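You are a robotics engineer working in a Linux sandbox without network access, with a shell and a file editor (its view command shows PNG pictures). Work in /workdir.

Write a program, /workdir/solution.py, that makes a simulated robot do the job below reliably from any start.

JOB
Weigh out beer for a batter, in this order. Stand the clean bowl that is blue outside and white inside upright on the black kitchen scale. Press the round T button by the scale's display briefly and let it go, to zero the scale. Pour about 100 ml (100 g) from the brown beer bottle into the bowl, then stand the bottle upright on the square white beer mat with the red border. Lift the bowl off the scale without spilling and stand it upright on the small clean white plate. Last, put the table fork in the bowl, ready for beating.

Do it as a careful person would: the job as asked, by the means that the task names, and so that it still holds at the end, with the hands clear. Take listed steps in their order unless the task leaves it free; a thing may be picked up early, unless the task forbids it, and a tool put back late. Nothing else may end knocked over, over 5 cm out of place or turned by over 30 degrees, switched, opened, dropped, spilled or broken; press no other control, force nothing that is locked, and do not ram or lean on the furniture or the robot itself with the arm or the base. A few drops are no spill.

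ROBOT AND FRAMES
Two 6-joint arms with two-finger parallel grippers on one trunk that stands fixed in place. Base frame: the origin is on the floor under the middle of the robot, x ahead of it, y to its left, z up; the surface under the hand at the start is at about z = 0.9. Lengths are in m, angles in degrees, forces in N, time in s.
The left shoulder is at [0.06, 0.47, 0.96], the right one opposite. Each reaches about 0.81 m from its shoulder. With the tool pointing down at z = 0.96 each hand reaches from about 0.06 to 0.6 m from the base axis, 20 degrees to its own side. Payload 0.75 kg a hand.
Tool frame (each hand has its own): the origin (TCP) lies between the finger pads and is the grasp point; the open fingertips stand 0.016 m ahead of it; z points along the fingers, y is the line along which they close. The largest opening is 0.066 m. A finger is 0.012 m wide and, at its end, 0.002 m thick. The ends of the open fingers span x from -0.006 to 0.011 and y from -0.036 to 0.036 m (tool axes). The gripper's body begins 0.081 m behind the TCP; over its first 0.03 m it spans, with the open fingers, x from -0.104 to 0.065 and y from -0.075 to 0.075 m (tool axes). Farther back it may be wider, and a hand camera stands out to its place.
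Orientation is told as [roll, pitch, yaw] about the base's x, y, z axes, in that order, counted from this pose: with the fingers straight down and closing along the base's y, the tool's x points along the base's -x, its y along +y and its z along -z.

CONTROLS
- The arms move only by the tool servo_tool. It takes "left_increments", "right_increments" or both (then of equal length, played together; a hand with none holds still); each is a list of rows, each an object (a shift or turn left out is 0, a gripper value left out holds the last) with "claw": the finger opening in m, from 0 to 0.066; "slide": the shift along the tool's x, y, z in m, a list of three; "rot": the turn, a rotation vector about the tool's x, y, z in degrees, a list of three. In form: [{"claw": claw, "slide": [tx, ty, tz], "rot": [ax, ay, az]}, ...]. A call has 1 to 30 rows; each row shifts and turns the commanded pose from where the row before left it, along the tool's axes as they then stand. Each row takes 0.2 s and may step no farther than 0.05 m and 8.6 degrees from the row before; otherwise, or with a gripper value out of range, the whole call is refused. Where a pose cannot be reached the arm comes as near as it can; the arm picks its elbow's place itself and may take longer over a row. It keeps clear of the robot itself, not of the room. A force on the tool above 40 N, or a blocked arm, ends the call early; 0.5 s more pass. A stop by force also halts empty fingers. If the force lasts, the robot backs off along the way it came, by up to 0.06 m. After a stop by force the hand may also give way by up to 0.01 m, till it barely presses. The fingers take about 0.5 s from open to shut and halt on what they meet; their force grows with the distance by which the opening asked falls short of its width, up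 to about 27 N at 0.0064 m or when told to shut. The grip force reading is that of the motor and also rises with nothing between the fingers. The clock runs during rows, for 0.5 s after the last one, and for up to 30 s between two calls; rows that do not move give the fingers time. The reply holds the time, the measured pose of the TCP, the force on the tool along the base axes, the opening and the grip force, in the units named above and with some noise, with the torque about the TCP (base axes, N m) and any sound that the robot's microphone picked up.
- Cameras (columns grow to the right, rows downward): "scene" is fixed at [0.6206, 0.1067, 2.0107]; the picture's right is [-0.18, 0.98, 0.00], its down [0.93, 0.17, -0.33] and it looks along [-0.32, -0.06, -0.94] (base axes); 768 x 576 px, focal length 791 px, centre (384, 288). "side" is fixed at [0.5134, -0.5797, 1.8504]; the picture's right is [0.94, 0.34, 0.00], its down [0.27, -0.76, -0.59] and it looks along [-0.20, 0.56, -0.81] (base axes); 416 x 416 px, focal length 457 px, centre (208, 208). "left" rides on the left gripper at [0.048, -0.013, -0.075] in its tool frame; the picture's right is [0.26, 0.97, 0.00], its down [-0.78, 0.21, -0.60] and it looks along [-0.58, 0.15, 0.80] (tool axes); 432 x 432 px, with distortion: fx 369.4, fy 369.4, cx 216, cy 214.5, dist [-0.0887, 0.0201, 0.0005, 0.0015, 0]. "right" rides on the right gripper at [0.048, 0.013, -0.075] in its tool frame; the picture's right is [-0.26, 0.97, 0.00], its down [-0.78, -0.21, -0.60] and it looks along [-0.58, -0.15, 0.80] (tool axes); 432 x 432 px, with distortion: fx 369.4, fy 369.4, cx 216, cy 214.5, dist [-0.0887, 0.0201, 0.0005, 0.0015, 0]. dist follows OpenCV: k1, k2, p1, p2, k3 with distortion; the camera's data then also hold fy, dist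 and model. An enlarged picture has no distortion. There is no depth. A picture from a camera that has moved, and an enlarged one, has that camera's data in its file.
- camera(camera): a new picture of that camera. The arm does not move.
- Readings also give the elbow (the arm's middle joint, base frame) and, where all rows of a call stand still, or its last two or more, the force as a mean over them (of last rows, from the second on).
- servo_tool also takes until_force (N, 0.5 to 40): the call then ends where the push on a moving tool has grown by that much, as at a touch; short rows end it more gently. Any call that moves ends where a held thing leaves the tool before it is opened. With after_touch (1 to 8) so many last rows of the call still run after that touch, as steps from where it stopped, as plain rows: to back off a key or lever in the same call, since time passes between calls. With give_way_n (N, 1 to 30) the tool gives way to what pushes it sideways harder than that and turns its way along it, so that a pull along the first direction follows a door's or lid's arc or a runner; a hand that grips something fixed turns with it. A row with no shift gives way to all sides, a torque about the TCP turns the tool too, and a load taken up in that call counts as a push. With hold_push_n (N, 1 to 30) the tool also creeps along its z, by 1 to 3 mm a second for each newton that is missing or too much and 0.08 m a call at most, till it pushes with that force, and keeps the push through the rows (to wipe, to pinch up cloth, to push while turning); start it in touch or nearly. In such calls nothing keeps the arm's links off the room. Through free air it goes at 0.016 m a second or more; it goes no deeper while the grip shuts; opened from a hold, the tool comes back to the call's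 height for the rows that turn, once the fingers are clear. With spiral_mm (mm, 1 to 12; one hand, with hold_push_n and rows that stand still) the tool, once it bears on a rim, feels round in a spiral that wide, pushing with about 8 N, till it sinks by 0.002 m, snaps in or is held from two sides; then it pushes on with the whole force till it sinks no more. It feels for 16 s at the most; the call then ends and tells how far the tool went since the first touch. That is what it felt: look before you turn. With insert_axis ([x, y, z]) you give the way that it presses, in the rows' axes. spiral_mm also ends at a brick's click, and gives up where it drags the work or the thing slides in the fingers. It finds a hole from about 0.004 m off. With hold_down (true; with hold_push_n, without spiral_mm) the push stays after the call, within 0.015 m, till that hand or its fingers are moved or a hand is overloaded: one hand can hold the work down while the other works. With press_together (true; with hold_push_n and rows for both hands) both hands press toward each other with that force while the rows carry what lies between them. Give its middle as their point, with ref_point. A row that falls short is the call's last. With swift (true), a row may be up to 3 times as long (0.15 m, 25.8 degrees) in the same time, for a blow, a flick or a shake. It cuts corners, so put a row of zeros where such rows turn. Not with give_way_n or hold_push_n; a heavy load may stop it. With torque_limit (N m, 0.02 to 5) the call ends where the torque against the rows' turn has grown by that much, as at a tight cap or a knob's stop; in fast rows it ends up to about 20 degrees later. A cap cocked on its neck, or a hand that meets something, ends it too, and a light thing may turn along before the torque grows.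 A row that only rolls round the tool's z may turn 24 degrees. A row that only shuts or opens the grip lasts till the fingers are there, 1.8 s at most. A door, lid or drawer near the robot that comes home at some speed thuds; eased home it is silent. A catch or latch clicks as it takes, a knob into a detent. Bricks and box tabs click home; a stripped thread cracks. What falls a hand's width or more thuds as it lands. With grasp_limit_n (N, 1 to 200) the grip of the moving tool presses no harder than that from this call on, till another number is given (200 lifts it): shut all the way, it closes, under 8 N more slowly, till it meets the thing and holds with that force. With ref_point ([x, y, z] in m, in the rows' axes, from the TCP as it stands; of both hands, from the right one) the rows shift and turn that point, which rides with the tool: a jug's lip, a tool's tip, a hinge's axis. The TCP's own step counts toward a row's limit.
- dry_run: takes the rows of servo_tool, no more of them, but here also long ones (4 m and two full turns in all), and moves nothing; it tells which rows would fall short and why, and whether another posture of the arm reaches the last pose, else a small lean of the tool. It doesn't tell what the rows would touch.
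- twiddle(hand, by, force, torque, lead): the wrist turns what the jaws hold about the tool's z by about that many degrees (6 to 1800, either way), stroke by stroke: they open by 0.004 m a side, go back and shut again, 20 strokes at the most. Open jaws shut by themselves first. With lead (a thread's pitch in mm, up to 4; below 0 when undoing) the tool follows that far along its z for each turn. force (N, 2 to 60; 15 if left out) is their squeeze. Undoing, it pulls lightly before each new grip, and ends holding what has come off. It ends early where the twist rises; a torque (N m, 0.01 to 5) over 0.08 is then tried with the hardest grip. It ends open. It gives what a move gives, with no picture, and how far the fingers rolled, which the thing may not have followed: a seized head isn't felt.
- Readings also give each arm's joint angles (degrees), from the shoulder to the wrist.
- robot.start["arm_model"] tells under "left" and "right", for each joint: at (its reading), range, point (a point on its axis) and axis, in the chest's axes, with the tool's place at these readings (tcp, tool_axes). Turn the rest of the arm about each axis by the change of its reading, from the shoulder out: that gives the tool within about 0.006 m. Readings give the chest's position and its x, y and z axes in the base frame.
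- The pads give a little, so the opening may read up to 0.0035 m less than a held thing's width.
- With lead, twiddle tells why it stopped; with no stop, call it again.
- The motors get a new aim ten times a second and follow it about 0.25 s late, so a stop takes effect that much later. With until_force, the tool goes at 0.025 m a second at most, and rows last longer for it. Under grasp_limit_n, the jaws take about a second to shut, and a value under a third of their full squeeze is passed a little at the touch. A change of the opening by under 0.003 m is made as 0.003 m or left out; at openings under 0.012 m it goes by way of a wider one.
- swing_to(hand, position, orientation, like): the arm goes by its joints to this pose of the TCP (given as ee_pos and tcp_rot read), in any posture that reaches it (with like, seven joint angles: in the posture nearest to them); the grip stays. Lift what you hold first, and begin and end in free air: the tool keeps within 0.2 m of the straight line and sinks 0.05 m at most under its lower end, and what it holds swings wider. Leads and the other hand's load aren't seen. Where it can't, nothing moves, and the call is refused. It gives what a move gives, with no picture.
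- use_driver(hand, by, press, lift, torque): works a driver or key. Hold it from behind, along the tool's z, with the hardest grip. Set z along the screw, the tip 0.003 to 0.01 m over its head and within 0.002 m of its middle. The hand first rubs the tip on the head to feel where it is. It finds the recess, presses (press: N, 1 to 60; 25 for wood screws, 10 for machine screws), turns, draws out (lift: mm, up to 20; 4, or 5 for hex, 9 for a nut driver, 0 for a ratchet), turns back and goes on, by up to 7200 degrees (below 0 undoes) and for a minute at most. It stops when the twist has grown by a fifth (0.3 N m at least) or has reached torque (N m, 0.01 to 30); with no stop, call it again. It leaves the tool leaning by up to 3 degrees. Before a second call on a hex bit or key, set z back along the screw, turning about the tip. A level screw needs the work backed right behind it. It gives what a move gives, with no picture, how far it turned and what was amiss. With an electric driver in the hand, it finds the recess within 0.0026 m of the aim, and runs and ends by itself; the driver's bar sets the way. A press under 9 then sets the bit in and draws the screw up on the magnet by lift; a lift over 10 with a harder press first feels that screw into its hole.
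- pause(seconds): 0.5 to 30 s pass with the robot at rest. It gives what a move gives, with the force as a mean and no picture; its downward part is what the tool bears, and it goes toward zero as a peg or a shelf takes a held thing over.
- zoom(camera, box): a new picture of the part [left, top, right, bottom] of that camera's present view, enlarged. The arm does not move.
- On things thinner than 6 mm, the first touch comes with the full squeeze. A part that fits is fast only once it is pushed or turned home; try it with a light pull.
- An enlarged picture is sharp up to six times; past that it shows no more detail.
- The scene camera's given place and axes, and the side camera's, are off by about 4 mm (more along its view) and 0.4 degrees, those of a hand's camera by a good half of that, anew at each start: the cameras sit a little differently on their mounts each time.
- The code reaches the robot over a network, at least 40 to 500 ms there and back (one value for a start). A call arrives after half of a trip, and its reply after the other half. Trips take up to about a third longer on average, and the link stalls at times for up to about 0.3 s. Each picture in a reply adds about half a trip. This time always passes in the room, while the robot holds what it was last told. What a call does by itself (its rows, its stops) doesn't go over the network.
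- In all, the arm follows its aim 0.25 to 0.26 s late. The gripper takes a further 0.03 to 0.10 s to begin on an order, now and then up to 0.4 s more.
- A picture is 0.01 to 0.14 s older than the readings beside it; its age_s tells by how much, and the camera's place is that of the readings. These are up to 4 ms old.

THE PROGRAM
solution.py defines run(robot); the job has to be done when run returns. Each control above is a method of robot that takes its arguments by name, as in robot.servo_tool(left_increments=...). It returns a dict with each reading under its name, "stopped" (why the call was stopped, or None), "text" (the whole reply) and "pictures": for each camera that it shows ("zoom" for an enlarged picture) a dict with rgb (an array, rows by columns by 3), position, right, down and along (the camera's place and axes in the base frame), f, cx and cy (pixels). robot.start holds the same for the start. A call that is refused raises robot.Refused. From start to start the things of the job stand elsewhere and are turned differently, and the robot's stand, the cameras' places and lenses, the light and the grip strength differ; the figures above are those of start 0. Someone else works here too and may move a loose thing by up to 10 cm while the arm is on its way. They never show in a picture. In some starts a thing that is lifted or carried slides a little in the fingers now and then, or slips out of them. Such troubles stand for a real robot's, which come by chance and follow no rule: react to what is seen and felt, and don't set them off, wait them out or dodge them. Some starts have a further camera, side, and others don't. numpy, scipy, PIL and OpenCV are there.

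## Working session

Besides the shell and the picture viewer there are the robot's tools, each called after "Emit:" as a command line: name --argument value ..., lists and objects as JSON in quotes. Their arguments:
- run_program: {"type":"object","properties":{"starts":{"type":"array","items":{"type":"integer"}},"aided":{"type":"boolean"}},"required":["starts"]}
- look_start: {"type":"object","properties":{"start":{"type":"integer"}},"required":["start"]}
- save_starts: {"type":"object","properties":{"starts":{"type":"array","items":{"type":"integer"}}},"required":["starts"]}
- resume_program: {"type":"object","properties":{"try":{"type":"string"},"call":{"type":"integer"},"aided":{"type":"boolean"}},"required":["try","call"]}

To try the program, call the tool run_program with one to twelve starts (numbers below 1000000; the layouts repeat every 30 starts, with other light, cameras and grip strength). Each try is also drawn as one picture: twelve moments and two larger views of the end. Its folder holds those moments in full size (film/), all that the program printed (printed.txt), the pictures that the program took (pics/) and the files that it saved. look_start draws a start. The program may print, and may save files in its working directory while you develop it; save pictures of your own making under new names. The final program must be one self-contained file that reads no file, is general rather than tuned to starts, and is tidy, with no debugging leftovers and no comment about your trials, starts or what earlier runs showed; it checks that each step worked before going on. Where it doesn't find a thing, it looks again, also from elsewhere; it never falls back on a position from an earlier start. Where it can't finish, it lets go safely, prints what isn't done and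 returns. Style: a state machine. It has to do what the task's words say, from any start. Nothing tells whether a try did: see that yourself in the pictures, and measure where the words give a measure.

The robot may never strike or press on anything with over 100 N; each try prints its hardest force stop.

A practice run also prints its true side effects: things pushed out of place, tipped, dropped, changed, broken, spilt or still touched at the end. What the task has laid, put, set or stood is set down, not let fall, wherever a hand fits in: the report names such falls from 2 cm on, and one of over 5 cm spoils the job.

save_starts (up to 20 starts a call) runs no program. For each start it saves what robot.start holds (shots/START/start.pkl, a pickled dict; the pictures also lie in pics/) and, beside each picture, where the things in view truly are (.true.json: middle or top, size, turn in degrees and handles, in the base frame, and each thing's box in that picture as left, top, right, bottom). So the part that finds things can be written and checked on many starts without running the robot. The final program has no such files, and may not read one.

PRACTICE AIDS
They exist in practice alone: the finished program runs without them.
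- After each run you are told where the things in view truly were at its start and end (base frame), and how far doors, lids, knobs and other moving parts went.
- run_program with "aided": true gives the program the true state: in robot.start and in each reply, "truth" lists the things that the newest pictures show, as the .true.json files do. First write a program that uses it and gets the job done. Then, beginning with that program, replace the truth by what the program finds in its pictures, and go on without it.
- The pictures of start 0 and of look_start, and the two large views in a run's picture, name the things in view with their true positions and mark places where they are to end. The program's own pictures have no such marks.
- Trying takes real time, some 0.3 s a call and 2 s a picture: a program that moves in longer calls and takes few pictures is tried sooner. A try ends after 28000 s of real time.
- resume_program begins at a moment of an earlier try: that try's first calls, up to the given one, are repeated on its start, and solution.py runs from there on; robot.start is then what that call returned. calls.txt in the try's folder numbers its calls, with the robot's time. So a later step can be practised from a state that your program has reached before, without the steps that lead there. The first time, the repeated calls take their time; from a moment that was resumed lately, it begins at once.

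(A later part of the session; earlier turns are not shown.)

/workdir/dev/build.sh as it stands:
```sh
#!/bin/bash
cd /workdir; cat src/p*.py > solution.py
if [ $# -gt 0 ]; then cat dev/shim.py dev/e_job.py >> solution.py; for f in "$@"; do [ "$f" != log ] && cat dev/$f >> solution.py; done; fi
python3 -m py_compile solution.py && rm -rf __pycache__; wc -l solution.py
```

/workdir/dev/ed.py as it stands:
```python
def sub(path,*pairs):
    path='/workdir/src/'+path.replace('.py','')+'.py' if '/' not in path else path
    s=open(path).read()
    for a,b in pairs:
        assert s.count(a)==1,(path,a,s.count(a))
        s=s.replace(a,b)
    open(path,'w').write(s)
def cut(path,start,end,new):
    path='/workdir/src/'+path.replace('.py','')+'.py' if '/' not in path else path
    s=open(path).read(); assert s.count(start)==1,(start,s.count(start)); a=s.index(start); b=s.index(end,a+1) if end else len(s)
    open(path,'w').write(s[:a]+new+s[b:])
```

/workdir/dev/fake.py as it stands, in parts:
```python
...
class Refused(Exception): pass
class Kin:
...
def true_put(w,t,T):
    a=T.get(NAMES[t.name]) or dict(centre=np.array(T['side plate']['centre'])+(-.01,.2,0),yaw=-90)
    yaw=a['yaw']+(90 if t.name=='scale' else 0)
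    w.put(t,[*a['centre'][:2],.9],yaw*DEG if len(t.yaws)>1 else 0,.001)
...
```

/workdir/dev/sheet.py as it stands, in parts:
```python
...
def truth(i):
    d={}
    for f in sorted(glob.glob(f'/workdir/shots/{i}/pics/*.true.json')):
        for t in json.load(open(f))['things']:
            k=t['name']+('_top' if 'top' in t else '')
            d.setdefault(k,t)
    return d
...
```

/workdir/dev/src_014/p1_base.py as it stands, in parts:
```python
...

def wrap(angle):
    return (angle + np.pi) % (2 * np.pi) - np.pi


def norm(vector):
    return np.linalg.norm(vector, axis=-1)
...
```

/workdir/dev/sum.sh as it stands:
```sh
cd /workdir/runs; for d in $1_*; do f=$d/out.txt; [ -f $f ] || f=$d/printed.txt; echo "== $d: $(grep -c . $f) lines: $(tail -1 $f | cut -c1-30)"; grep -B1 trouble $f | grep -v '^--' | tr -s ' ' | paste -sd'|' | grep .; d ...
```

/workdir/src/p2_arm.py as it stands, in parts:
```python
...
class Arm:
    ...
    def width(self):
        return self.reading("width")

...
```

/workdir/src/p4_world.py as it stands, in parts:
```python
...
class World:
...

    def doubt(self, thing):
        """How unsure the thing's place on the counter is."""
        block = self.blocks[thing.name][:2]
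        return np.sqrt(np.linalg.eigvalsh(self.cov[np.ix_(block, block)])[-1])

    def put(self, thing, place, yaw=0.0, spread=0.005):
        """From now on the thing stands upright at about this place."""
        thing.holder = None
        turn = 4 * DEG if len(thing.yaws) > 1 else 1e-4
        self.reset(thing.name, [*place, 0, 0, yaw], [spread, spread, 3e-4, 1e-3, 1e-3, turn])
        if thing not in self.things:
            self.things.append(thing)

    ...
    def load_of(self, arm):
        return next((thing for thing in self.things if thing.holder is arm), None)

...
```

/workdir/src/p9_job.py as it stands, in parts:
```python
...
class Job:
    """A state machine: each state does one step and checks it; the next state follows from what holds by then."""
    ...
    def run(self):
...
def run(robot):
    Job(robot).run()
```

```bash
cd /workdir/dev; grep -n "doubt(\|[^_a-z]wrap(" *.py | cut -c1-120 | head; cat lib.py | head -20; cat > /tmp/w.py <<'EOF'
from ed import *
sub('p1_base',("""def wrap(angle):
    return (angle + np.pi) % (2 * np.pi) - np.pi


""",""))
cut('p4_world',"    def doubt(self, thing):","    def put(self","")
EOF
PYTHONPATH=. python3 /tmp/w.py
cat >> lib.py <<'EOF'
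def wrap(angle): return (angle + np.pi) % (2 * np.pi) - np.pi
EOF
cat > faults.py <<'EOF'
"""Random faults on the stand-in: looks for crashes and endless loops."""
import fake
from fake import *
def play(i):
    g=np.random.default_rng(i); k=Kin(i%30); T=truth(i%30); rate=g.choice([.01,.03,.08])
    job=Job(k); k.job=job; e=job.eyes; w=job.world; k.state=''
    hit=lambda p=1: g.random()<rate*p
    def take(*a,**kw): k.t+=.2; return 1
    e.take=take; e.confirm=lambda t: (False if hit() else None if hit() else shove(t)); e.spots=lambda c,t: not hit() and shove(t); e.spots_fork=e.spots
    def shove(t):
        if hit() and not t.holder and t in w.things: w.mean[w.blocks[t.name][:2]]+=g.uniform(-.03,.03,2)
        return True
    e.scan=lambda c,t,v: not hit(3) and (true_put(w,t,T) or True)
    w.update=lambda v,things=None: [] if hit() else things or w.things
    e.grams=lambda c,sc,refit=True: None if hit(2) else (int(k.out) if k.tared else 333)
    e.scan_for_fork=lambda c,f,centre: not hit(5) and (true_put(w,f,T) or True)
    e.fork_is_in=lambda *a: not hit(5)
    def held(t):
        if hit(3): w.mean[w.blocks[t.name][2]]-=.02
    e.measure_held=held
    servo,swing=k.servo_tool,k.swing_to
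    def servo2(**kw):
        h='left' if 'left_increments' in kw else 'right'; key=h+'_increments'
        if k.calls>3000: raise SystemError('endless')
        if hit(.3):
            kw[key]=kw[key][:g.integers(1,len(kw[key])+1)]; r=servo(**kw); r['stopped']='force'; k.cmd[h]=k.q[h]; return r
        if hit(.3) and w.load_of(w.arms[h]): k.r[h+'_width']=g.choice([0,.015,.03,.05])
        return servo(**kw)
    def swing2(**kw):
        if hit(2): raise Refused('no')
        return swing(**kw)
    k.servo_tool,k.swing_to=servo2,swing2
    ns=job.next_state
    def nxt():
        s=ns(); k.state=s.__name__ if s else ''; return s
    job.next_state=nxt
    import io,contextlib; buf=io.StringIO()
    try:
        with contextlib.redirect_stdout(buf): job.run()
    except Exception: buf.write(traceback.format_exc())
    out=buf.getvalue().strip().split('\n')
    print(i,rate,len(out),f'{k.t:.0f}s',out[-1][:100],'| open',[round(a.width(),3) for a in w.arms.values()],flush=True)
    if 'Traceback' in buf.getvalue() or len(sys.argv)>2: print('\n'.join(out[-(99 if len(sys.argv)>2 else 16):]),flush=True)
for i in eval(sys.argv[1]): play(i)
EOF
cd ..; dev/build.sh log; export OMP_NUM_THREADS=1 OPENBLAS_NUM_THREADS=1; rm -rf dev/src_015; cp -r src dev/src_015; (nohup python3 dev/faults.py 'range(0,80)' > /tmp/faults.txt 2>&1 &) ; sleep 100; cat /tmp/faults.txt
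```

```text
kin.py:14:def wrap(a): return (a+np.pi)%(2*np.pi)-np.pi
kin.py:22:    S=[np.array([q1,q2,fo-q2,a,b,c]),np.array([q1,q2,fo-q2,wrap(a+np.pi),-b,wrap(c+np.pi)])]
t26.py:8:    far=(norm(G[:,:2]-c[:2])>.04)|(abs(wrap(G[:,2]-T['yaw']*DEG))>.3); p2,s2=ln.best_pose(M,G[far]); line=f'{n:
t26.py:11:        p,s=ln.best_pose(M,G); d=np.r_[(p[:2]-c[:2])*1000,wrap(p[2]-T['yaw']*DEG)/DEG]; line+=f' | {d.round()}
t28.py:9:        far=(norm(G[:,:2]-c[:2])>.035)|(abs(wrap(G[:,2]-T['yaw']*DEG))>.3); s2,p2=ln.best_pose(M,G[far])
t28.py:10:        if norm(p2[:2]-c[:2])<.025 and abs(wrap(p2[2]-T['yaw']*DEG))<.2: s2=0
t28.py:13:            s,p=ln.best_pose(M,G); d=np.r_[(p[:2]-c[:2])*1000,wrap(p[2]-T['yaw']*DEG)/DEG]; line+=f' | {d.roun
t29.py:14:    G=G[(norm(G[:,:2]-c[:2])>.03)|(abs(wrap(G[:,2]-T['yaw']*DEG))>.3)]
t29.py:17:        if norm(p[:2]-c[:2])>.02 or abs(wrap(p[2]-T['yaw']*DEG))>.2: out.append((n,0,p,s))
t29.py:18:        G=G[(norm(G[:,:2]-p[:2])>.04)|(abs(wrap(G[:,2]-p[2]))>.3)]
import sys,glob; sys.path.insert(0,'/workdir/dev')
for f in sorted(glob.glob('/workdir/src/p*.py')): exec(compile(open(f).read(),f,'exec'))
from logs import *
from sheet import load,truth
from tile import tile
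import time
np.set_printoptions(precision=4,suppress=True,linewidth=200)
NAMES={'plate':'side plate','bowl':'cereal bowl','mat':'beer mat','scale':'kitchen scale','bottle':'beer bottle','fork':'table fork'}
class FakeRobot:
    def __init__(s,start): s.start=start
def setup(start):
    link=Link(FakeRobot(start)); w=World(); w.arms.update({h:Arm(link,w,h) for h in('left','right')}); return link,w
def view_of(link,w,e):
    link.readings={**link.readings,**e['state']}; c=e['kw']['camera'] if 'kw' in e else e['tag'].split()[1]
    v=View(c,pic(e),w.arms); w.admit(v); return v
def draw(w,v,k=2,things=None):
    im=np.clip(v.rgb[:,:,::-1],0,255).astype(np.uint8); free=w.free_of_cover(v)
    im=cv2.resize(im,None,fx=k,fy=k,interpolation=cv2.INTER_CUBIC)
    cs,_=cv2.findContours(cv2.resize(1-free,None,fx=k,fy=k,interpolation=0),cv2.RETR_LIST,cv2.CHAIN_APPROX_SIMPLE); cv2.drawContours(im,cs,-1,(255,128,0),1)
    for t in things or w.things:
2164 solution.py
0 0.08 27 427s Not done: about 100 g of beer poured; bottle on the mat; bowl on the plate; fork in the bowl; last l | open [0.066, 0.066]
1 0.03 23 696s Done. The scale showed 99 g of beer. | open [0.066, 0.066]
```

Emit:
run_program --starts '[40,41,42,43,44,45,46,47,48,49,50,51]' --aided true

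```text
start 40: the program ran to its end; ended at 315 s after 239 calls; force stops 0; side effects: none; picture: runs/015_start40/film.png
truly, at the start (base frame, m): cereal bowl middle [0.337, 0.165, 0.934], turned -102.0 degrees; kitchen scale pan top [0.428, -0.04, 0.918], turned -90.0 degrees; kitchen scale tare button middle [0.324, -0.095, 0.919], slid to -0.0 (shut 0.0, open 0.002); beer bottle middle [0.548, 0.138, 1.004], turned -29.0 degrees; beer mat middle [0.267, 0.392, 0.901], turned -175.0 degrees; side plate top [0.42, -0.24, 0.906], turned -90.0 degrees; table fork middle [0.28, -0.219, 0.907], turned -90.0 degrees; dish brush middle [0.371, -0.705, 0.916], turned 0.0 degrees; kitchen scale middle [0.41, -0.04, 0.909], turned -90.0 degrees; side plate middle [0.42, -0.24, 0.91], turned -90.0 degrees; relief valve middle [0.628, -0.513, 0.96], slid to -0.0 (shut 0.0, open 0.008); sprayer plunger middle [0.615, -0.529, 0.928], slid to 0.0 (shut 0.0, open 0.085); sprayer pump head middle [0.639, -0.422, 0.945], turned -5.0 degrees; funnel middle [0.605, -0.665, 0.962], turned -90.0 degrees; thumb lever middle [0.661, -0.53, 0.912], turned to -0.0 degrees (shut 0.0, open 14.0)
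truly, at the end (base frame, m): cereal bowl middle [0.421, -0.241, 0.94], turned -148.0 degrees; kitchen scale pan top [0.428, -0.04, 0.918], turned -90.0 degrees; kitchen scale tare button middle [0.324, -0.095, 0.919], slid to -0.0 (shut 0.0, open 0.002); beer bottle middle [0.264, 0.386, 1.005], turned 16.0 degrees; beer mat middle [0.267, 0.392, 0.901], turned -175.0 degrees; side plate top [0.42, -0.24, 0.906], turned -90.0 degrees; table fork middle [0.439, -0.195, 0.964], turned -110.0 degrees; sink plug middle [0.365, 0.68, 0.913], turned -90.0 degrees; spoon middle [0.375, 0.85, 0.909], turned -78.0 degrees; dish brush middle [0.371, -0.705, 0.916], turned 0.0 degrees
truly, parts that move: kitchen scale tare button slides from 0 (shut) to 2 (open) mm: -0 at the start, -0 to -0 on the way, -0 at the end; relief valve slides from 0 (shut) to 8 (open) mm: -0 at the start, -0 to -0 on the way, -0 at the end; sprayer plunger slides from 0 (shut) to 85 (open) mm: 0 at the start, 0 to 0 on the way, 0 at the end; thumb lever turns from 0 (shut) to 14 (open) degrees: -0 at the start, -0 to -0 on the way, -0 at the end; dishwasher program dial turns from 0 (shut) to 240 (open) degrees: 0 at the start, 0 to 0 on the way, 0 at the end; soap pump slides from 0 (shut) to 11 (open) mm: -0 at the start, -0 to -0 on the way, -0 at the end; dishwasher start button slides from 0 (shut) to 2 (open) mm: -0 at the start, -0 to -0 on the way, -0 at the end; dishwasher door turns from 0 (shut) to 88 (open) degrees: -0 at the start, -0 to -0 on the way, -0 at the end

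start 41: the program ran to its end; ended at 314 s after 233 calls; force stops 0; side effects: none; picture: runs/015_start41/film.png
truly, at the start (base frame, m): cereal bowl middle [0.324, 0.161, 0.934], turned 91.0 degrees; kitchen scale pan top [0.428, -0.04, 0.918], turned -90.0 degrees; kitchen scale tare button middle [0.324, -0.095, 0.919], slid to -0.0 (shut 0.0, open 0.002); beer bottle middle [0.455, 0.165, 1.004], turned 160.0 degrees; beer mat middle [0.29, 0.372, 0.901], turned 164.0 degrees; side plate top [0.42, -0.24, 0.906], turned -90.0 degrees; table fork middle [0.28, -0.219, 0.907], turned -90.0 degrees; dish brush middle [0.371, -0.705, 0.916], turned 0.0 degrees; side plate middle [0.42, -0.24, 0.91], turned -90.0 degrees; kitchen scale middle [0.41, -0.04, 0.909], turned -90.0 degrees; relief valve middle [0.628, -0.513, 0.96], slid to -0.0 (shut 0.0, open 0.008); sprayer plunger middle [0.615, -0.529, 0.928], slid to 0.0 (shut 0.0, open 0.085); sprayer pump head middle [0.639, -0.422, 0.945], turned -5.0 degrees; funnel middle [0.605, -0.665, 0.962], turned -90.0 degrees; thumb lever middle [0.661, -0.53, 0.912], turned to -0.0 degrees (shut 0.0, open 14.0); patterned tumbler middle [0.652, 0.109, 0.946], turned -78.0 degrees
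truly, at the end (base frame, m): cereal bowl middle [0.421, -0.237, 0.94], turned 47.0 degrees; kitchen scale pan top [0.428, -0.04, 0.918], turned -90.0 degrees; kitchen scale tare button middle [0.324, -0.095, 0.919], slid to -0.0 (shut 0.0, open 0.002); beer bottle middle [0.284, 0.366, 1.005], turned -178.0 degrees; beer mat middle [0.29, 0.372, 0.901], turned 164.0 degrees; side plate top [0.42, -0.24, 0.906], turned -90.0 degrees; table fork middle [0.445, -0.19, 0.964], turned -120.0 degrees; sink plug middle [0.365, 0.68, 0.913], turned -90.0 degrees; dish brush middle [0.371, -0.705, 0.916], turned 0.0 degrees
truly, parts that move: kitchen scale tare button slides from 0 (shut) to 2 (open) mm: -0 at the start, -0 to -0 on the way, -0 at the end; relief valve slides from 0 (shut) to 8 (open) mm: -0 at the start, -0 to -0 on the way, -0 at the end; sprayer plunger slides from 0 (shut) to 85 (open) mm: 0 at the start, 0 to 0 on the way, 0 at the end; thumb lever turns from 0 (shut) to 14 (open) degrees: -0 at the start, -0 to -0 on the way, -0 at the end; soap pump slides from 0 (shut) to 11 (open) mm: -0 at the start, -0 to -0 on the way, -0 at the end; dishwasher start button slides from 0 (shut) to 2 (open) mm: -0 at the start, -0 to -0 on the way, -0 at the end

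start 42: the program ran to its end; ended at 699 s after 376 calls; force stops 0; side effects: none; picture: runs/015_start42/film.png
truly, at the start (base frame, m): cereal bowl middle [0.29, 0.056, 0.934], turned 87.0 degrees; kitchen scale pan top [0.428, -0.14, 0.918], turned -90.0 degrees; kitchen scale tare button middle [0.324, -0.195, 0.919], slid to -0.0 (shut 0.0, open 0.002); beer bottle middle [0.541, 0.054, 1.004], turned 148.0 degrees; beer mat middle [0.314, 0.204, 0.901], turned -4.0 degrees; side plate top [0.42, -0.34, 0.906], turned -90.0 degrees; table fork middle [0.272, -0.366, 0.907], turned 104.0 degrees; kitchen scale middle [0.41, -0.14, 0.909], turned -90.0 degrees; sink plug middle [0.365, 0.58, 0.913], turned -90.0 degrees; side plate middle [0.42, -0.34, 0.91], turned -90.0 degrees; spoon middle [0.375, 0.75, 0.909], turned -78.0 degrees
truly, at the end (base frame, m): cereal bowl middle [0.44, -0.344, 0.94], turned 40.0 degrees; kitchen scale pan top [0.428, -0.14, 0.918], turned -90.0 degrees; kitchen scale tare button middle [0.324, -0.195, 0.919], slid to -0.0 (shut 0.0, open 0.002); beer bottle middle [0.316, 0.201, 1.005], turned 153.0 degrees; beer mat middle [0.314, 0.204, 0.901], turned -4.0 degrees; side plate top [0.42, -0.34, 0.906], turned -90.0 degrees; table fork middle [0.272, -0.366, 0.907], turned 104.0 degrees; spoon middle [0.375, 0.75, 0.909], turned -78.0 degrees; dish brush middle [0.371, -0.805, 0.916], turned 0.0 degrees; sink plug middle [0.365, 0.58, 0.913], turned -90.0 degrees
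truly, parts that move: kitchen scale tare button slides from 0 (shut) to 2 (open) mm: -0 at the start, -0 to -0 on the way, -0 at the end; sprayer plunger slides from 0 (shut) to 85 (open) mm: 0 at the start, 0 to 0 on the way, 0 at the end; dishwasher power button slides from 0 (shut) to 2 (open) mm: -0 at the start, -0 to -0 on the way, -0 at the end; dishwasher program dial turns from 0 (shut) to 240 (open) degrees: 0 at the start, 0 to 0 on the way, 0 at the end; soap pump slides from 0 (shut) to 11 (open) mm: -0 at the start, -0 to -0 on the way, -0 at the end; dishwasher start button slides from 0 (shut) to 2 (open) mm: -0 at the start, -0 to -0 on the way, -0 at the end

start 43: the program ran to its end; ended at 363 s after 273 calls; force stops 0; side effects: none; picture: runs/015_start43/film.png
truly, at the start (base frame, m): cereal bowl middle [0.427, 0.113, 0.934], turned -169.0 degrees; kitchen scale pan top [0.428, -0.09, 0.918], turned -90.0 degrees; kitchen scale tare button middle [0.324, -0.145, 0.919], slid to -0.0 (shut 0.0, open 0.002); beer bottle middle [0.576, 0.124, 1.004], turned -90.0 degrees; beer mat middle [0.298, 0.368, 0.901], turned 7.0 degrees; side plate top [0.42, -0.29, 0.906], turned -90.0 degrees; table fork middle [0.28, -0.336, 0.907], turned 99.0 degrees; kitchen scale middle [0.41, -0.09, 0.909], turned -90.0 degrees; side plate middle [0.42, -0.29, 0.91], turned -90.0 degrees
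truly, at the end (base frame, m): cereal bowl middle [0.421, -0.292, 0.94], turned 156.0 degrees; kitchen scale pan top [0.428, -0.09, 0.918], turned -90.0 degrees; kitchen scale tare button middle [0.324, -0.145, 0.919], slid to -0.0 (shut 0.0, open 0.002); beer bottle middle [0.305, 0.364, 1.005], turned -62.0 degrees; beer mat middle [0.298, 0.368, 0.901], turned 7.0 degrees; side plate top [0.42, -0.29, 0.906], turned -90.0 degrees; table fork middle [0.282, -0.333, 0.907], turned 96.0 degrees; dish brush middle [0.371, -0.755, 0.916], turned 0.0 degrees
truly, parts that move: kitchen scale tare button slides from 0 (shut) to 2 (open) mm: -0 at the start, -0 to -0 on the way, -0 at the end; mixer tap spout turns from 0 (shut) to 60 (open) degrees: 24 at the start, 24 to 24 on the way, 24 at the end; dishwasher start button slides from 0 (shut) to 2 (open) mm: -0 at the start, -0 to -0 on the way, -0 at the end; sprayer plunger slides from 0 (shut) to 85 (open) mm: 0 at the start, 0 to 0 on the way, 0 at the end; dishwasher door turns from 0 (shut) to 88 (open) degrees: -0 at the start, -0 to -0 on the way, -0 at the end

start 44: the program ran to its end; ended at 367 s after 241 calls; force stops 0; side effects: none; picture: runs/015_start44/film.png
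truly, at the start (base frame, m): cereal bowl middle [0.335, 0.077, 0.934], turned -13.0 degrees; kitchen scale pan top [0.428, -0.14, 0.918], turned -90.0 degrees; kitchen scale tare button middle [0.324, -0.195, 0.919], slid to -0.0 (shut 0.0, open 0.002); beer bottle middle [0.546, 0.011, 1.004], turned 101.0 degrees; beer mat middle [0.289, 0.311, 0.901], turned 85.0 degrees; side plate top [0.411, -0.383, 0.906], turned -92.0 degrees; table fork middle [0.254, -0.394, 0.907], turned -87.0 degrees; sink plug middle [0.365, 0.58, 0.913], turned -90.0 degrees; kitchen scale middle [0.41, -0.14, 0.909], turned -90.0 degrees; side plate middle [0.411, -0.383, 0.91], turned -92.0 degrees; spoon middle [0.375, 0.75, 0.909], turned -78.0 degrees
truly, at the end (base frame, m): cereal bowl middle [0.411, -0.384, 0.94], turned -99.0 degrees; kitchen scale pan top [0.428, -0.14, 0.918], turned -90.0 degrees; kitchen scale tare button middle [0.324, -0.195, 0.919], slid to -0.0 (shut 0.0, open 0.002); beer bottle middle [0.298, 0.309, 1.005], turned 147.0 degrees; beer mat middle [0.289, 0.311, 0.901], turned 85.0 degrees; side plate top [0.411, -0.383, 0.906], turned -92.0 degrees; table fork middle [0.436, -0.337, 0.964], turned -119.0 degrees; dish brush middle [0.371, -0.805, 0.916], turned 0.0 degrees
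truly, parts that move: kitchen scale tare button slides from 0 (shut) to 2 (open) mm: -0 at the start, -0 to -0 on the way, -0 at the end; sprayer plunger slides from 0 (shut) to 85 (open) mm: 0 at the start, 0 to 0 on the way, 0 at the end; dishwasher power button slides from 0 (shut) to 2 (open) mm: -0 at the start, -0 to -0 on the way, -0 at the end; dishwasher program dial turns from 0 (shut) to 240 (open) degrees: 0 at the start, 0 to 0 on the way, 0 at the end; dishwasher start button slides from 0 (shut) to 2 (open) mm: -0 at the start, -0 to -0 on the way, -0 at the end; soap pump slides from 0 (shut) to 11 (open) mm: -0 at the start, -0 to -0 on the way, -0 at the end; mixer tap spout turns from 0 (shut) to 60 (open) degrees: 24 at the start, 24 to 24 on the way, 24 at the end

start 45: the program ran to its end; ended at 525 s after 384 calls; force stops 1, the hardest at 40 N; side effects: none; picture: runs/015_start45/film.png
truly, at the start (base frame, m): cereal bowl middle [0.407, 0.136, 0.934], turned -178.0 degrees; kitchen scale pan top [0.428, -0.04, 0.918], turned -90.0 degrees; kitchen scale tare button middle [0.324, -0.095, 0.919], slid to -0.0 (shut 0.0, open 0.002); beer bottle middle [0.544, 0.113, 1.004], turned 51.0 degrees; beer mat middle [0.364, 0.324, 0.902], turned -110.0 degrees; side plate top [0.42, -0.24, 0.906], turned -90.0 degrees; table fork middle [0.252, -0.258, 0.907], turned 85.0 degrees; kitchen scale middle [0.41, -0.04, 0.909], turned -90.0 degrees; side plate middle [0.42, -0.24, 0.91], turned -90.0 degrees
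truly, at the end (base frame, m): cereal bowl middle [0.418, -0.24, 0.94], turned 132.0 degrees; kitchen scale pan top [0.428, -0.04, 0.918], turned -90.0 degrees; kitchen scale tare button middle [0.324, -0.095, 0.919], slid to -0.0 (shut 0.0, open 0.002); beer bottle middle [0.366, 0.32, 1.006], turned 81.0 degrees; beer mat middle [0.368, 0.322, 0.902], turned -110.0 degrees; side plate top [0.42, -0.24, 0.906], turned -90.0 degrees; table fork middle [0.436, -0.294, 0.964], turned 111.0 degrees; sink plug middle [0.365, 0.68, 0.913], turned -90.0 degrees; dish brush middle [0.371, -0.705, 0.916], turned 0.0 degrees; spoon middle [0.375, 0.85, 0.909], turned -78.0 degrees
truly, parts that move: kitchen scale tare button slides from 0 (shut) to 2 (open) mm: -0 at the start, -0 to -0 on the way, -0 at the end; relief valve slides from 0 (shut) to 8 (open) mm: -0 at the start, -0 to -0 on the way, -0 at the end; sprayer plunger slides from 0 (shut) to 85 (open) mm: 0 at the start, 0 to 0 on the way, 0 at the end; soap pump slides from 0 (shut) to 11 (open) mm: -0 at the start, -0 to -0 on the way, -0 at the end; thumb lever turns from 0 (shut) to 14 (open) degrees: -0 at the start, -0 to -0 on the way, -0 at the end; dishwasher start button slides from 0 (shut) to 2 (open) mm: -0 at the start, -0 to -0 on the way, -0 at the end; dishwasher door turns from 0 (shut) to 88 (open) degrees: -0 at the start, -0 to -0 on the way, -0 at the end

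start 46: the program ran to its end; ended at 317 s after 240 calls; force stops 0; side effects: none; picture: runs/015_start46/film.png
truly, at the start (base frame, m): cereal bowl middle [0.33, 0.218, 0.934], turned -44.0 degrees; kitchen scale pan top [0.428, 0.01, 0.918], turned -90.0 degrees; kitchen scale tare button middle [0.324, -0.045, 0.919], slid to -0.0 (shut 0.0, open 0.002); beer bottle middle [0.511, 0.233, 1.004], turned -113.0 degrees; beer mat middle [0.353, 0.409, 0.901], turned 115.0 degrees; side plate top [0.42, -0.19, 0.906], turned -90.0 degrees; table fork middle [0.265, -0.236, 0.907], turned 86.0 degrees; dish brush middle [0.371, -0.655, 0.916], turned 0.0 degrees; kitchen scale middle [0.41, 0.01, 0.909], turned -90.0 degrees; relief valve middle [0.628, -0.463, 0.96], slid to -0.0 (shut 0.0, open 0.008); sprayer plunger middle [0.615, -0.479, 0.928], slid to 0.0 (shut 0.0, open 0.085); side plate middle [0.42, -0.19, 0.91], turned -90.0 degrees; funnel middle [0.605, -0.615, 0.962], turned -90.0 degrees; sprayer pump head middle [0.639, -0.372, 0.945], turned -5.0 degrees; thumb lever middle [0.661, -0.48, 0.912], turned to -0.0 degrees (shut 0.0, open 14.0)
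truly, at the end (base frame, m): cereal bowl middle [0.423, -0.188, 0.94], turned -66.0 degrees; kitchen scale pan top [0.428, 0.01, 0.918], turned -90.0 degrees; kitchen scale tare button middle [0.324, -0.045, 0.919], slid to -0.0 (shut 0.0, open 0.002); beer bottle middle [0.355, 0.405, 1.005], turned -88.0 degrees; beer mat middle [0.353, 0.409, 0.901], turned 115.0 degrees; side plate top [0.42, -0.19, 0.906], turned -90.0 degrees; table fork middle [0.454, -0.234, 0.963], turned 124.0 degrees; sink plug middle [0.365, 0.73, 0.913], turned -90.0 degrees; dish brush middle [0.371, -0.655, 0.916], turned 0.0 degrees; spoon middle [0.375, 0.9, 0.909], turned -78.0 degrees
truly, parts that move: kitchen scale tare button slides from 0 (shut) to 2 (open) mm: -0 at the start, -0 to -0 on the way, -0 at the end; relief valve slides from 0 (shut) to 8 (open) mm: -0 at the start, -0 to -0 on the way, -0 at the end; sprayer plunger slides from 0 (shut) to 85 (open) mm: 0 at the start, 0 to 0 on the way, 0 at the end; thumb lever turns from 0 (shut) to 14 (open) degrees: -0 at the start, -0 to -0 on the way, -0 at the end; dishwasher start button slides from 0 (shut) to 2 (open) mm: -0 at the start, -0 to -0 on the way, -0 at the end; dishwasher door turns from 0 (shut) to 88 (open) degrees: -0 at the start, -0 to -0 on the way, -0 at the end

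start 47: the program ran to its end; ended at 347 s after 243 calls; force stops 0; side effects: none; picture: runs/015_start47/film.png
truly, at the start (base frame, m): cereal bowl middle [0.412, 0.066, 0.934], turned -178.0 degrees; kitchen scale pan top [0.528, -0.14, 0.918], turned -90.0 degrees; kitchen scale tare button middle [0.424, -0.195, 0.919], slid to -0.0 (shut 0.0, open 0.002); beer bottle middle [0.616, 0.005, 1.004], turned 120.0 degrees; beer mat middle [0.43, 0.276, 0.901], turned -96.0 degrees; side plate top [0.52, -0.34, 0.906], turned -90.0 degrees; table fork middle [0.367, -0.469, 0.907], turned 89.0 degrees; sink plug middle [0.465, 0.58, 0.913], turned -90.0 degrees; kitchen scale middle [0.51, -0.14, 0.909], turned -90.0 degrees; side plate middle [0.52, -0.34, 0.91], turned -90.0 degrees; spoon middle [0.475, 0.75, 0.909], turned -78.0 degrees; dishwasher program dial middle [0.348, -0.308, 0.777], turned to 0.0 degrees (shut 0.0, open 240.0)
truly, at the end (base frame, m): cereal bowl middle [0.52, -0.34, 0.94], turned 112.0 degrees; kitchen scale pan top [0.528, -0.14, 0.918], turned -90.0 degrees; kitchen scale tare button middle [0.424, -0.195, 0.919], slid to -0.0 (shut 0.0, open 0.002); beer bottle middle [0.426, 0.271, 1.005], turned 168.0 degrees; beer mat middle [0.43, 0.276, 0.901], turned -96.0 degrees; side plate top [0.52, -0.34, 0.906], turned -90.0 degrees; table fork middle [0.555, -0.384, 0.963], turned 130.0 degrees; spoon middle [0.475, 0.75, 0.909], turned -78.0 degrees; sink plug middle [0.465, 0.58, 0.913], turned -90.0 degrees; dish brush middle [0.471, -0.805, 0.916], turned 0.0 degrees
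truly, parts that move: kitchen scale tare button slides from 0 (shut) to 2 (open) mm: -0 at the start, -0 to -0 on the way, -0 at the end; dishwasher program dial turns from 0 (shut) to 240 (open) degrees: 0 at the start, 0 to 0 on the way, 0 at the end; relief valve slides from 0 (shut) to 8 (open) mm: -0 at the start, -0 to -0 on the way, -0 at the end; dishwasher power button slides from 0 (shut) to 2 (open) mm: -0 at the start, -0 to -0 on the way, -0 at the end; soap pump slides from 0 (shut) to 11 (open) mm: -0 at the start, -0 to -0 on the way, -0 at the end; dishwasher start button slides from 0 (shut) to 2 (open) mm: -0 at the start, -0 to -0 on the way, -0 at the end; sprayer plunger slides from 0 (shut) to 85 (open) mm: 0 at the start, 0 to 0 on the way, 0 at the end

start 48: the program ran to its end; ended at 321 s after 241 calls; force stops 0; side effects: none; picture: runs/015_start48/film.png
truly, at the start (base frame, m): cereal bowl middle [0.37, 0.14, 0.934], turned -90.0 degrees; kitchen scale pan top [0.428, -0.04, 0.918], turned -90.0 degrees; kitchen scale tare button middle [0.324, -0.095, 0.919], slid to -0.0 (shut 0.0, open 0.002); beer bottle middle [0.522, 0.137, 1.004], turned 109.0 degrees; beer mat middle [0.33, 0.288, 0.901], turned -154.0 degrees; side plate top [0.42, -0.24, 0.906], turned -90.0 degrees; table fork middle [0.28, -0.219, 0.907], turned -90.0 degrees; kitchen scale middle [0.41, -0.04, 0.909], turned -90.0 degrees; side plate middle [0.42, -0.24, 0.91], turned -90.0 degrees; patterned tumbler middle [0.652, 0.109, 0.946], turned -78.0 degrees
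truly, at the end (base frame, m): cereal bowl middle [0.42, -0.241, 0.94], turned -145.0 degrees; kitchen scale pan top [0.428, -0.04, 0.918], turned -90.0 degrees; kitchen scale tare button middle [0.324, -0.095, 0.919], slid to -0.0 (shut 0.0, open 0.002); beer bottle middle [0.331, 0.289, 1.005], turned 117.0 degrees; beer mat middle [0.33, 0.288, 0.901], turned -154.0 degrees; side plate top [0.42, -0.24, 0.906], turned -90.0 degrees; table fork middle [0.446, -0.193, 0.964], turned -118.0 degrees; sink plug middle [0.365, 0.68, 0.913], turned -90.0 degrees; dish brush middle [0.371, -0.705, 0.916], turned 0.0 degrees; spoon middle [0.375, 0.85, 0.909], turned -78.0 degrees
truly, parts that move: kitchen scale tare button slides from 0 (shut) to 2 (open) mm: -0 at the start, -0 to -0 on the way, -0 at the end; sprayer plunger slides from 0 (shut) to 85 (open) mm: 0 at the start, 0 to 0 on the way, 0 at the end; soap pump slides from 0 (shut) to 11 (open) mm: -0 at the start, -0 to -0 on the way, -0 at the end; dishwasher start button slides from 0 (shut) to 2 (open) mm: -0 at the start, -0 to -0 on the way, -0 at the end; dishwasher door turns from 0 (shut) to 88 (open) degrees: -0 at the start, -0 to -0 on the way, -0 at the end

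start 49: the program ran to its end; ended at 318 s after 233 calls; force stops 0; side effects: none; picture: runs/015_start49/film.png
truly, at the start (base frame, m): cereal bowl middle [0.351, 0.166, 0.934], turned 135.0 degrees; kitchen scale pan top [0.428, -0.04, 0.918], turned -90.0 degrees; kitchen scale tare button middle [0.324, -0.095, 0.919], slid to -0.0 (shut 0.0, open 0.002); beer bottle middle [0.517, 0.16, 1.004], turned 164.0 degrees; beer mat middle [0.372, 0.328, 0.902], turned 144.0 degrees; side plate top [0.42, -0.24, 0.906], turned -90.0 degrees; table fork middle [0.272, -0.303, 0.907], turned -98.0 degrees; kitchen scale middle [0.41, -0.04, 0.909], turned -90.0 degrees; side plate middle [0.42, -0.24, 0.91], turned -90.0 degrees
truly, at the end (base frame, m): cereal bowl middle [0.422, -0.24, 0.94], turned 82.0 degrees; kitchen scale pan top [0.428, -0.04, 0.918], turned -90.0 degrees; kitchen scale tare button middle [0.324, -0.095, 0.919], slid to -0.0 (shut 0.0, open 0.002); beer bottle middle [0.371, 0.324, 1.006], turned -171.0 degrees; beer mat middle [0.374, 0.327, 0.902], turned 143.0 degrees; side plate top [0.42, -0.24, 0.906], turned -90.0 degrees; table fork middle [0.447, -0.196, 0.964], turned -119.0 degrees; dish brush middle [0.371, -0.705, 0.916], turned 0.0 degrees
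truly, parts that move: kitchen scale tare button slides from 0 (shut) to 2 (open) mm: -0 at the start, -0 to -0 on the way, -0 at the end; sprayer plunger slides from 0 (shut) to 85 (open) mm: 0 at the start, 0 to 0 on the way, 0 at the end; dishwasher program dial turns from 0 (shut) to 240 (open) degrees: 0 at the start, 0 to 0 on the way, 0 at the end; dishwasher start button slides from 0 (shut) to 2 (open) mm: -0 at the start, -0 to -0 on the way, -0 at the end

start 50: the program ran to its end; ended at 318 s after 241 calls; force stops 0; side effects: none; picture: runs/015_start50/film.png
truly, at the start (base frame, m): cereal bowl middle [0.411, 0.172, 0.934], turned -168.0 degrees; kitchen scale pan top [0.478, -0.04, 0.918], turned -90.0 degrees; kitchen scale tare button middle [0.374, -0.095, 0.919], slid to -0.0 (shut 0.0, open 0.002); beer bottle middle [0.583, 0.125, 1.004], turned 55.0 degrees; beer mat middle [0.334, 0.398, 0.901], turned -25.0 degrees; side plate top [0.47, -0.24, 0.906], turned -90.0 degrees; table fork middle [0.33, -0.219, 0.907], turned -90.0 degrees; dish brush middle [0.421, -0.705, 0.916], turned 0.0 degrees; kitchen scale middle [0.46, -0.04, 0.909], turned -90.0 degrees; side plate middle [0.47, -0.24, 0.91], turned -90.0 degrees; relief valve middle [0.678, -0.513, 0.96], slid to -0.0 (shut 0.0, open 0.008); sprayer plunger middle [0.665, -0.529, 0.928], slid to 0.0 (shut 0.0, open 0.085); sprayer pump head middle [0.689, -0.422, 0.945], turned -5.0 degrees
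truly, at the end (base frame, m): cereal bowl middle [0.471, -0.237, 0.94], turned 147.0 degrees; kitchen scale pan top [0.478, -0.04, 0.918], turned -90.0 degrees; kitchen scale tare button middle [0.374, -0.095, 0.919], slid to -0.0 (shut 0.0, open 0.002); beer bottle middle [0.335, 0.396, 1.005], turned 98.0 degrees; beer mat middle [0.334, 0.398, 0.901], turned -25.0 degrees; side plate top [0.47, -0.24, 0.906], turned -90.0 degrees; table fork middle [0.497, -0.189, 0.963], turned -120.0 degrees; sink plug middle [0.415, 0.68, 0.913], turned -90.0 degrees; spoon middle [0.425, 0.85, 0.909], turned -78.0 degrees; dish brush middle [0.421, -0.705, 0.916], turned 0.0 degrees
truly, parts that move: kitchen scale tare button slides from 0 (shut) to 2 (open) mm: -0 at the start, -0 to -0 on the way, -0 at the end; relief valve slides from 0 (shut) to 8 (open) mm: -0 at the start, -0 to -0 on the way, -0 at the end; sprayer plunger slides from 0 (shut) to 85 (open) mm: 0 at the start, 0 to 0 on the way, 0 at the end; soap pump slides from 0 (shut) to 11 (open) mm: -0 at the start, -0 to -0 on the way, -0 at the end; dishwasher start button slides from 0 (shut) to 2 (open) mm: -0 at the start, -0 to -0 on the way, -0 at the end; dishwasher door turns from 0 (shut) to 88 (open) degrees: -0 at the start, -0 to -0 on the way, -0 at the end

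start 51: the program ran to its end; ended at 359 s after 229 calls; force stops 0; side effects: none; picture: runs/015_start51/film.png
truly, at the start (base frame, m): cereal bowl middle [0.406, 0.157, 0.934], turned -82.0 degrees; kitchen scale pan top [0.478, -0.04, 0.918], turned -90.0 degrees; kitchen scale tare button middle [0.374, -0.095, 0.919], slid to -0.0 (shut 0.0, open 0.002); beer bottle middle [0.553, 0.159, 1.004], turned 112.0 degrees; beer mat middle [0.343, 0.337, 0.901], turned 4.0 degrees; side plate top [0.47, -0.24, 0.906], turned -90.0 degrees; table fork middle [0.327, -0.304, 0.907], turned -82.0 degrees; kitchen scale middle [0.46, -0.04, 0.909], turned -90.0 degrees; side plate middle [0.47, -0.24, 0.91], turned -90.0 degrees; dishwasher program dial middle [0.298, -0.208, 0.777], turned to 0.0 degrees (shut 0.0, open 240.0)
truly, at the end (base frame, m): cereal bowl middle [0.47, -0.239, 0.94], turned -113.0 degrees; kitchen scale pan top [0.478, -0.04, 0.918], turned -90.0 degrees; kitchen scale tare button middle [0.374, -0.095, 0.919], slid to -0.0 (shut 0.0, open 0.002); beer bottle middle [0.347, 0.333, 1.005], turned 138.0 degrees; beer mat middle [0.343, 0.337, 0.901], turned 4.0 degrees; side plate top [0.47, -0.24, 0.906], turned -90.0 degrees; table fork middle [0.487, -0.19, 0.964], turned -111.0 degrees; sink plug middle [0.415, 0.68, 0.913], turned -90.0 degrees; spoon middle [0.425, 0.85, 0.909], turned -78.0 degrees; dish brush middle [0.421, -0.705, 0.916], turned 0.0 degrees
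truly, parts that move: kitchen scale tare button slides from 0 (shut) to 2 (open) mm: -0 at the start, -0 to -0 on the way, -0 at the end; dishwasher program dial turns from 0 (shut) to 240 (open) degrees: 0 at the start, 0 to 0 on the way, 0 at the end; relief valve slides from 0 (shut) to 8 (open) mm: -0 at the start, -0 to -0 on the way, -0 at the end; sprayer plunger slides from 0 (shut) to 85 (open) mm: 0 at the start, 0 to 0 on the way, 0 at the end; thumb lever turns from 0 (shut) to 14 (open) degrees: -0 at the start, -0 to -0 on the way, -0 at the end; dishwasher start button slides from 0 (shut) to 2 (open) mm: -0 at the start, -0 to -0 on the way, -0 at the end
```

```bash
cd /workdir/dev; bash sum.sh 015; for s in 42 43 45; do echo == $s; cat ../runs/015_start$s/out.txt | cut -c1-160; done; echo; cat /tmp/faults.txt | cut -c1-170
```

```text
== 015_start40: 10 lines: Done. The scale showed 98 g of
== 015_start41: 10 lines: Done. The scale showed 99 g of
== 015_start42: 21 lines: Not done: fork in the bowl; la
 457.4 s fork to bowl| 485.2 s trouble: the fork is not where it was| 504.7 s fork to bowl| 526.2 s trouble: the fork is not where it was| 545.8 s fork to bowl| 565.2 s trouble: the fork is not where it was| 584.7 s fork to bowl| 600.2 s trouble: the fork is not where it was| 620.1 s fork to bowl| 635.5 s trouble: the fork is not where it was| 654.9 s fork to bowl| 674.7 s trouble: the fork is not where it was
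== 015_start43: 14 lines: Done. The scale showed 98 g of
 58.0 s bowl to scale| 82.8 s trouble: the bowl has slid in the fingers| 320.4 s fork to bowl| 347.6 s trouble: the fork is no longer in the hand
== 015_start44: 10 lines: Done. The scale showed 100 g o
== 015_start45: 17 lines: Done. The scale showed 97 g of
 284.8 s bowl to plate| 319.0 s trouble: the bowl has slid in the fingers| 390.8 s fork to bowl| 418.7 s trouble: the fork is no longer in the hand| 431.0 s fork to bowl| 460.9 s trouble: the right arm stopped: stopped in row 1 (right hand): the force on the tool passed its limit at 40 N (the readings are from after the stop); the commanded pose is now the measured one
== 015_start46: 10 lines: Done. The scale showed 97 g of
== 015_start47: 10 lines: Done. The scale showed 99 g of
== 015_start48: 10 lines: Done. The scale showed 99 g of
== 015_start49: 10 lines: Done. The scale showed 98 g of
== 015_start50: 10 lines: Done. The scale showed 98 g of
== 015_start51: 10 lines: Done. The scale showed 99 g of
== 42
   0.0 s  survey
   5.4 s  calibrate
  68.0 s  bowl to scale
 145.3 s  zero scale
 189.2 s  pour
 296.7 s  bottle to mat
 330.6 s  bowl to plate
 386.4 s  bowl to plate
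 457.4 s  fork to bowl
 485.2 s  trouble: the fork is not where it was
 504.7 s  fork to bowl
 526.2 s  trouble: the fork is not where it was
 545.8 s  fork to bowl
 565.2 s  trouble: the fork is not where it was
 584.7 s  fork to bowl
 600.2 s  trouble: the fork is not where it was
 620.1 s  fork to bowl
 635.5 s  trouble: the fork is not where it was
 654.9 s  fork to bowl
 674.7 s  trouble: the fork is not where it was
Not done: fork in the bowl; last look. The scale showed 102 g of beer.
== 43
   0.0 s  survey
   6.3 s  calibrate
  58.0 s  bowl to scale
  82.8 s  trouble: the bowl has slid in the fingers
 105.9 s  bowl to scale
 157.7 s  zero scale
 182.0 s  pour
 250.7 s  bottle to mat
 276.9 s  bowl to plate
 320.4 s  fork to bowl
 347.6 s  trouble: the fork is no longer in the hand
 358.9 s  fork to bowl
 358.9 s  inspect
Done. The scale showed 98 g of beer.
== 45
   0.0 s  survey
   6.2 s  calibrate
  57.2 s  bowl to scale
 104.4 s  zero scale
 128.6 s  pour
 200.5 s  bottle to mat
 227.1 s  bottle to mat
 284.8 s  bowl to plate
 319.0 s  trouble: the bowl has slid in the fingers
 341.6 s  bowl to plate
 390.8 s  fork to bowl
 418.7 s  trouble: the fork is no longer in the hand
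 431.0 s  fork to bowl
 460.9 s  trouble: the right arm stopped: stopped in row 1 (right hand): the force on the tool passed its limit at 40 N (the readings are from after the stop); 
 473.5 s  fork to bowl
 523.5 s  inspect
Done. The scale showed 97 g of beer.

0 0.08 27 427s Not done: about 100 g of beer poured; bottle on the mat; bowl on the plate; fork in the bowl; last l | open [0.066, 0.066]
1 0.03 23 696s Done. The scale showed 99 g of beer. | open [0.066, 0.066]
2 0.08 33 641s Not done: about 100 g of beer poured; bottle on the mat; bowl on the plate; fork in the bowl; last l | open [0.066, 0.066]
3 0.08 17 321s Not done: bowl on the scale and scale zeroed; about 100 g of beer poured; bottle on the mat; bowl on | open [0.066, 0.066]
4 0.08 33 345s Not done: about 100 g of beer poured; bottle on the mat; bowl on the plate; fork in the bowl; last l | open [0.058, 0.066]
5 0.08 17 193s Not done: bowl on the scale and scale zeroed; about 100 g of beer poured; bottle on the mat; bowl on | open [0.066, 0.066]
6 0.03 21 469s Done. The scale showed 98 g of beer. | open [0.066, 0.066]
7 0.08 38 539s Not done: bottle on the mat; fork in the bowl; last look. The scale showed 97 g of beer. | open [0.066, 0.066]
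8 0.08 29 636s Not done: about 100 g of beer poured; bottle on the mat; bowl on the plate; fork in the bowl; last l | open [0.066, 0.066]
9 0.03 23 578s Done. The scale showed 98 g of beer. | open [0.066, 0.066]
10 0.08 25 488s Not done: about 100 g of beer poured; bottle on the mat; bowl on the plate; fork in the bowl; last l | open [0.066, 0.066]
11 0.01 11 283s Done. The scale showed 99 g of beer. | open [0.066, 0.066]
12 0.03 17 271s Not done: bowl on the scale and scale zeroed; about 100 g of beer poured; bottle on the mat; bowl on | open [0.066, 0.066]
13 0.08 19 184s Not done: bowl on the scale and scale zeroed; about 100 g of beer poured; bottle on the mat; bowl on | open [0.066, 0.066]
14 0.01 17 304s Not done: about 100 g of beer poured; bottle on the mat; bowl on the plate; fork in the bowl; last l | open [0.066, 0.066]
15 0.08 26 440s Not done: about 100 g of beer poured; bottle on the mat; bowl on the plate; fork in the bowl; last l | open [0.066, 0.066]
16 0.03 30 319s Not done: about 100 g of beer poured; bottle on the mat; bowl on the plate; fork in the bowl; last l | open [np.float64(0.05), 0.066]
17 0.08 46 782s Not done: bottle on the mat; bowl on the plate; fork in the bowl; last look. The scale showed 97 g o | open [0.066, 0.066]
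18 0.08 22 406s Not done: bowl on the scale and scale zeroed; about 100 g of beer poured; bottle on the mat; bowl on | open [0.066, 0.066]
19 0.03 14 344s Done. The scale showed 98 g of beer. | open [0.066, 0.066]
20 0.08 23 360s Not done: about 100 g of beer poured; bottle on the mat; bowl on the plate; fork in the bowl; last l | open [0.066, 0.066]
21 0.01 10 274s Done. The scale showed 97 g of beer. | open [0.066, 0.066]
22 0.08 16 165s Not done: bowl on the scale and scale zeroed; about 100 g of beer poured; bottle on the mat; bowl on | open [0.066, 0.066]
23 0.01 10 272s Done. The scale showed 95 g of beer. | open [0.066, 0.066]
24 0.03 23 511s Not done: about 100 g of beer poured; bottle on the mat; bowl on the plate; fork in the bowl; last l | open [0.066, 0.066]
25 0.03 25 563s Done. The scale showed 99 g of beer. | open [0.066, 0.066]
26 0.08 26 316s Not done: about 100 g of beer poured; bottle on the mat; bowl on the plate; fork in the bowl; last l | open [0.066, 0.066]
27 0.01 12 304s Done. The scale showed 98 g of beer. | open [0.066, 0.066]
28 0.03 27 799s Done. The scale showed 96 g of beer. | open [0.066, 0.066]
29 0.08 26 461s Not done: about 100 g of beer poured; bottle on the mat; bowl on the plate; fork in the bowl; last l | open [0.066, 0.066]
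30 0.01 10 278s Done. The scale showed 97 g of beer. | open [0.066, 0.066]
31 0.03 17 332s Not done: about 100 g of beer poured; bottle on the mat; bowl on the plate; fork in the bowl; last l | open [0.066, 0.066]
32 0.08 30 488s Not done: about 100 g of beer poured; bottle on the mat; bowl on the plate; fork in the bowl; last l | open [0.066, 0.066]
33 0.08 28 406s Not done: about 100 g of beer poured; bottle on the mat; bowl on the plate; fork in the bowl; last l | open [0.066, 0.066]
34 0.01 15 346s Done. The scale showed 96 g of beer. | open [0.066, 0.066]
35 0.01 12 336s Done. The scale showed 96 g of beer. | open [0.066, 0.066]
36 0.03 16 385s Done. The scale showed 97 g of beer. | open [0.066, 0.066]
37 0.01 10 274s Done. The scale showed 97 g of beer. | open [0.066, 0.066]
38 0.01 10 312s Done. The scale showed 97 g of beer. | open [0.066, 0.066]
39 0.08 23 392s Not done: bowl on the scale and scale zeroed; about 100 g of beer poured; bottle on the mat; bowl on | open [0.066, 0.066]
40 0.03 31 671s Done. The scale showed 97 g of beer. | open [0.066, 0.066]
41 0.03 17 362s Not done: about 100 g of beer poured; bottle on the mat; bowl on the plate; fork in the bowl; last l | open [0.066, 0.066]
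42 0.01 12 339s Done. The scale showed 99 g of beer. | open [0.066, 0.066]
43 0.03 22 516s Done. The scale showed 96 g of beer. | open [0.066, 0.066]
44 0.08 33 403s Not done: about 100 g of beer poured; bottle on the mat; bowl on the plate; fork in the bowl; last l | open [0.066, 0.066]
45 0.08 23 329s Not done: bottle on the mat; bowl on the plate; fork in the bowl; last look. The scale showed 97 g o | open [0.066, 0.066]
46 0.03 19 372s Not done: about 100 g of beer poured; bottle on the mat; bowl on the plate; fork in the bowl; last l | open [0.066, 0.066]
47 0.01 17 313s Not done: about 100 g of beer poured; bottle on the mat; bowl on the plate; fork in the bowl; last l | open [0.066, 0.066]
48 0.01 13 333s Done. The scale showed 98 g of beer. | open [0.066, 0.066]
49 0.01 10 277s Done. The scale showed 98 g of beer. | open [0.066, 0.066]
50 0.08 32 378s Not done: about 100 g of beer poured; bottle on the mat; bowl on the plate; fork in the bowl; last l | open [0.066, 0.066]
51 0.03 20 404s Done. The scale showed 96 g of beer. | open [0.066, 0.066]
52 0.08 25 335s Not done: about 100 g of beer poured; bottle on the mat; bowl on the plate; fork in the bowl; last l | open [0.066, 0.066]
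53 0.08 25 355s Not done: bowl on the scale and scale zeroed; about 100 g of beer poured; bottle on the mat; bowl on | open [0.066, 0.066]
54 0.01 10 283s Done. The scale showed 99 g of beer. | open [0.066, 0.066]
55 0.08 22 198s Not done: about 100 g of beer poured; bottle on the mat; bowl on the plate; fork in the bowl; last l | open [np.float64(0.05), 0.066]
56 0.03 19 435s Done. The scale showed 95 g of beer. | open [0.066, 0.066]
57 0.01 12 357s Done. The scale showed 97 g of beer. | open [0.066, 0.066]
58 0.03 25 521s Not done: about 100 g of beer poured; bottle on the mat; bowl on the plate; fork in the bowl; last l | open [0.066, 0.066]
59 0.08 37 475s Not done: about 100 g of beer poured; bottle on the mat; bowl on the plate; fork in the bowl; last l | open [0.066, 0.066]
60 0.01 12 299s Done. The scale showed 97 g of beer. | open [0.066, 0.066]
61 0.03 17 253s Not done: bowl on the scale and scale zeroed; about 100 g of beer poured; bottle on the mat; bowl on | open [0.066, 0.066]
62 0.03 18 394s Done. The scale showed 95 g of beer. | open [0.066, 0.066]
63 0.03 18 457s Done. The scale showed 97 g of beer. | open [0.066, 0.066]
64 0.03 11 318s Done. The scale showed 96 g of beer. | open [0.066, 0.066]
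65 0.01 14 334s Done. The scale showed 96 g of beer. | open [0.066, 0.066]
66 0.08 36 566s Not done: about 100 g of beer poured; bottle on the mat; bowl on the plate; fork in the bowl; last l | open [0.066, 0.066]
67 0.08 32 510s Not done: about 100 g of beer poured; bottle on the mat; bowl on the plate; fork in the bowl; last l | open [0.066, 0.066]
68 0.03 28 766s Done. The scale showed 97 g of beer. | open [0.066, 0.066]
69 0.01 16 501s Done. The scale showed 97 g of beer. | open [0.066, 0.066]
70 0.03 23 476s Done. The scale showed 97 g of beer. | open [0.066, 0.066]
71 0.08 28 543s Not done: about 100 g of beer poured; bottle on the mat; bowl on the plate; fork in the bowl; last l | open [0.066, 0.066]
72 0.08 19 239s Not done: bowl on the scale and scale zeroed; about 100 g of beer poured; bottle on the mat; bowl on | open [0.066, 0.066]
73 0.08 36 557s Not done: about 100 g of beer poured; bottle on the mat; bowl on the plate; fork in the bowl; last l | open [0.066, 0.066]
74 0.01 15 352s Done. The scale showed 98 g of beer. | open [0.066, 0.066]
75 0.03 17 345s Done. The scale showed 96 g of beer. | open [0.066, 0.066]
76 0.03 12 308s Done. The scale showed 96 g of beer. | open [0.066, 0.066]
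77 0.01 10 296s Done. The scale showed 97 g of beer. | open [0.066, 0.066]
78 0.08 30 501s Not done: bowl on the scale and scale zeroed; about 100 g of beer poured; bottle on the mat; bowl on | open [0.066, 0.066]
79 0.01 12 287s Done. The scale showed 95 g of beer. | open [0.066, 0.066]
```

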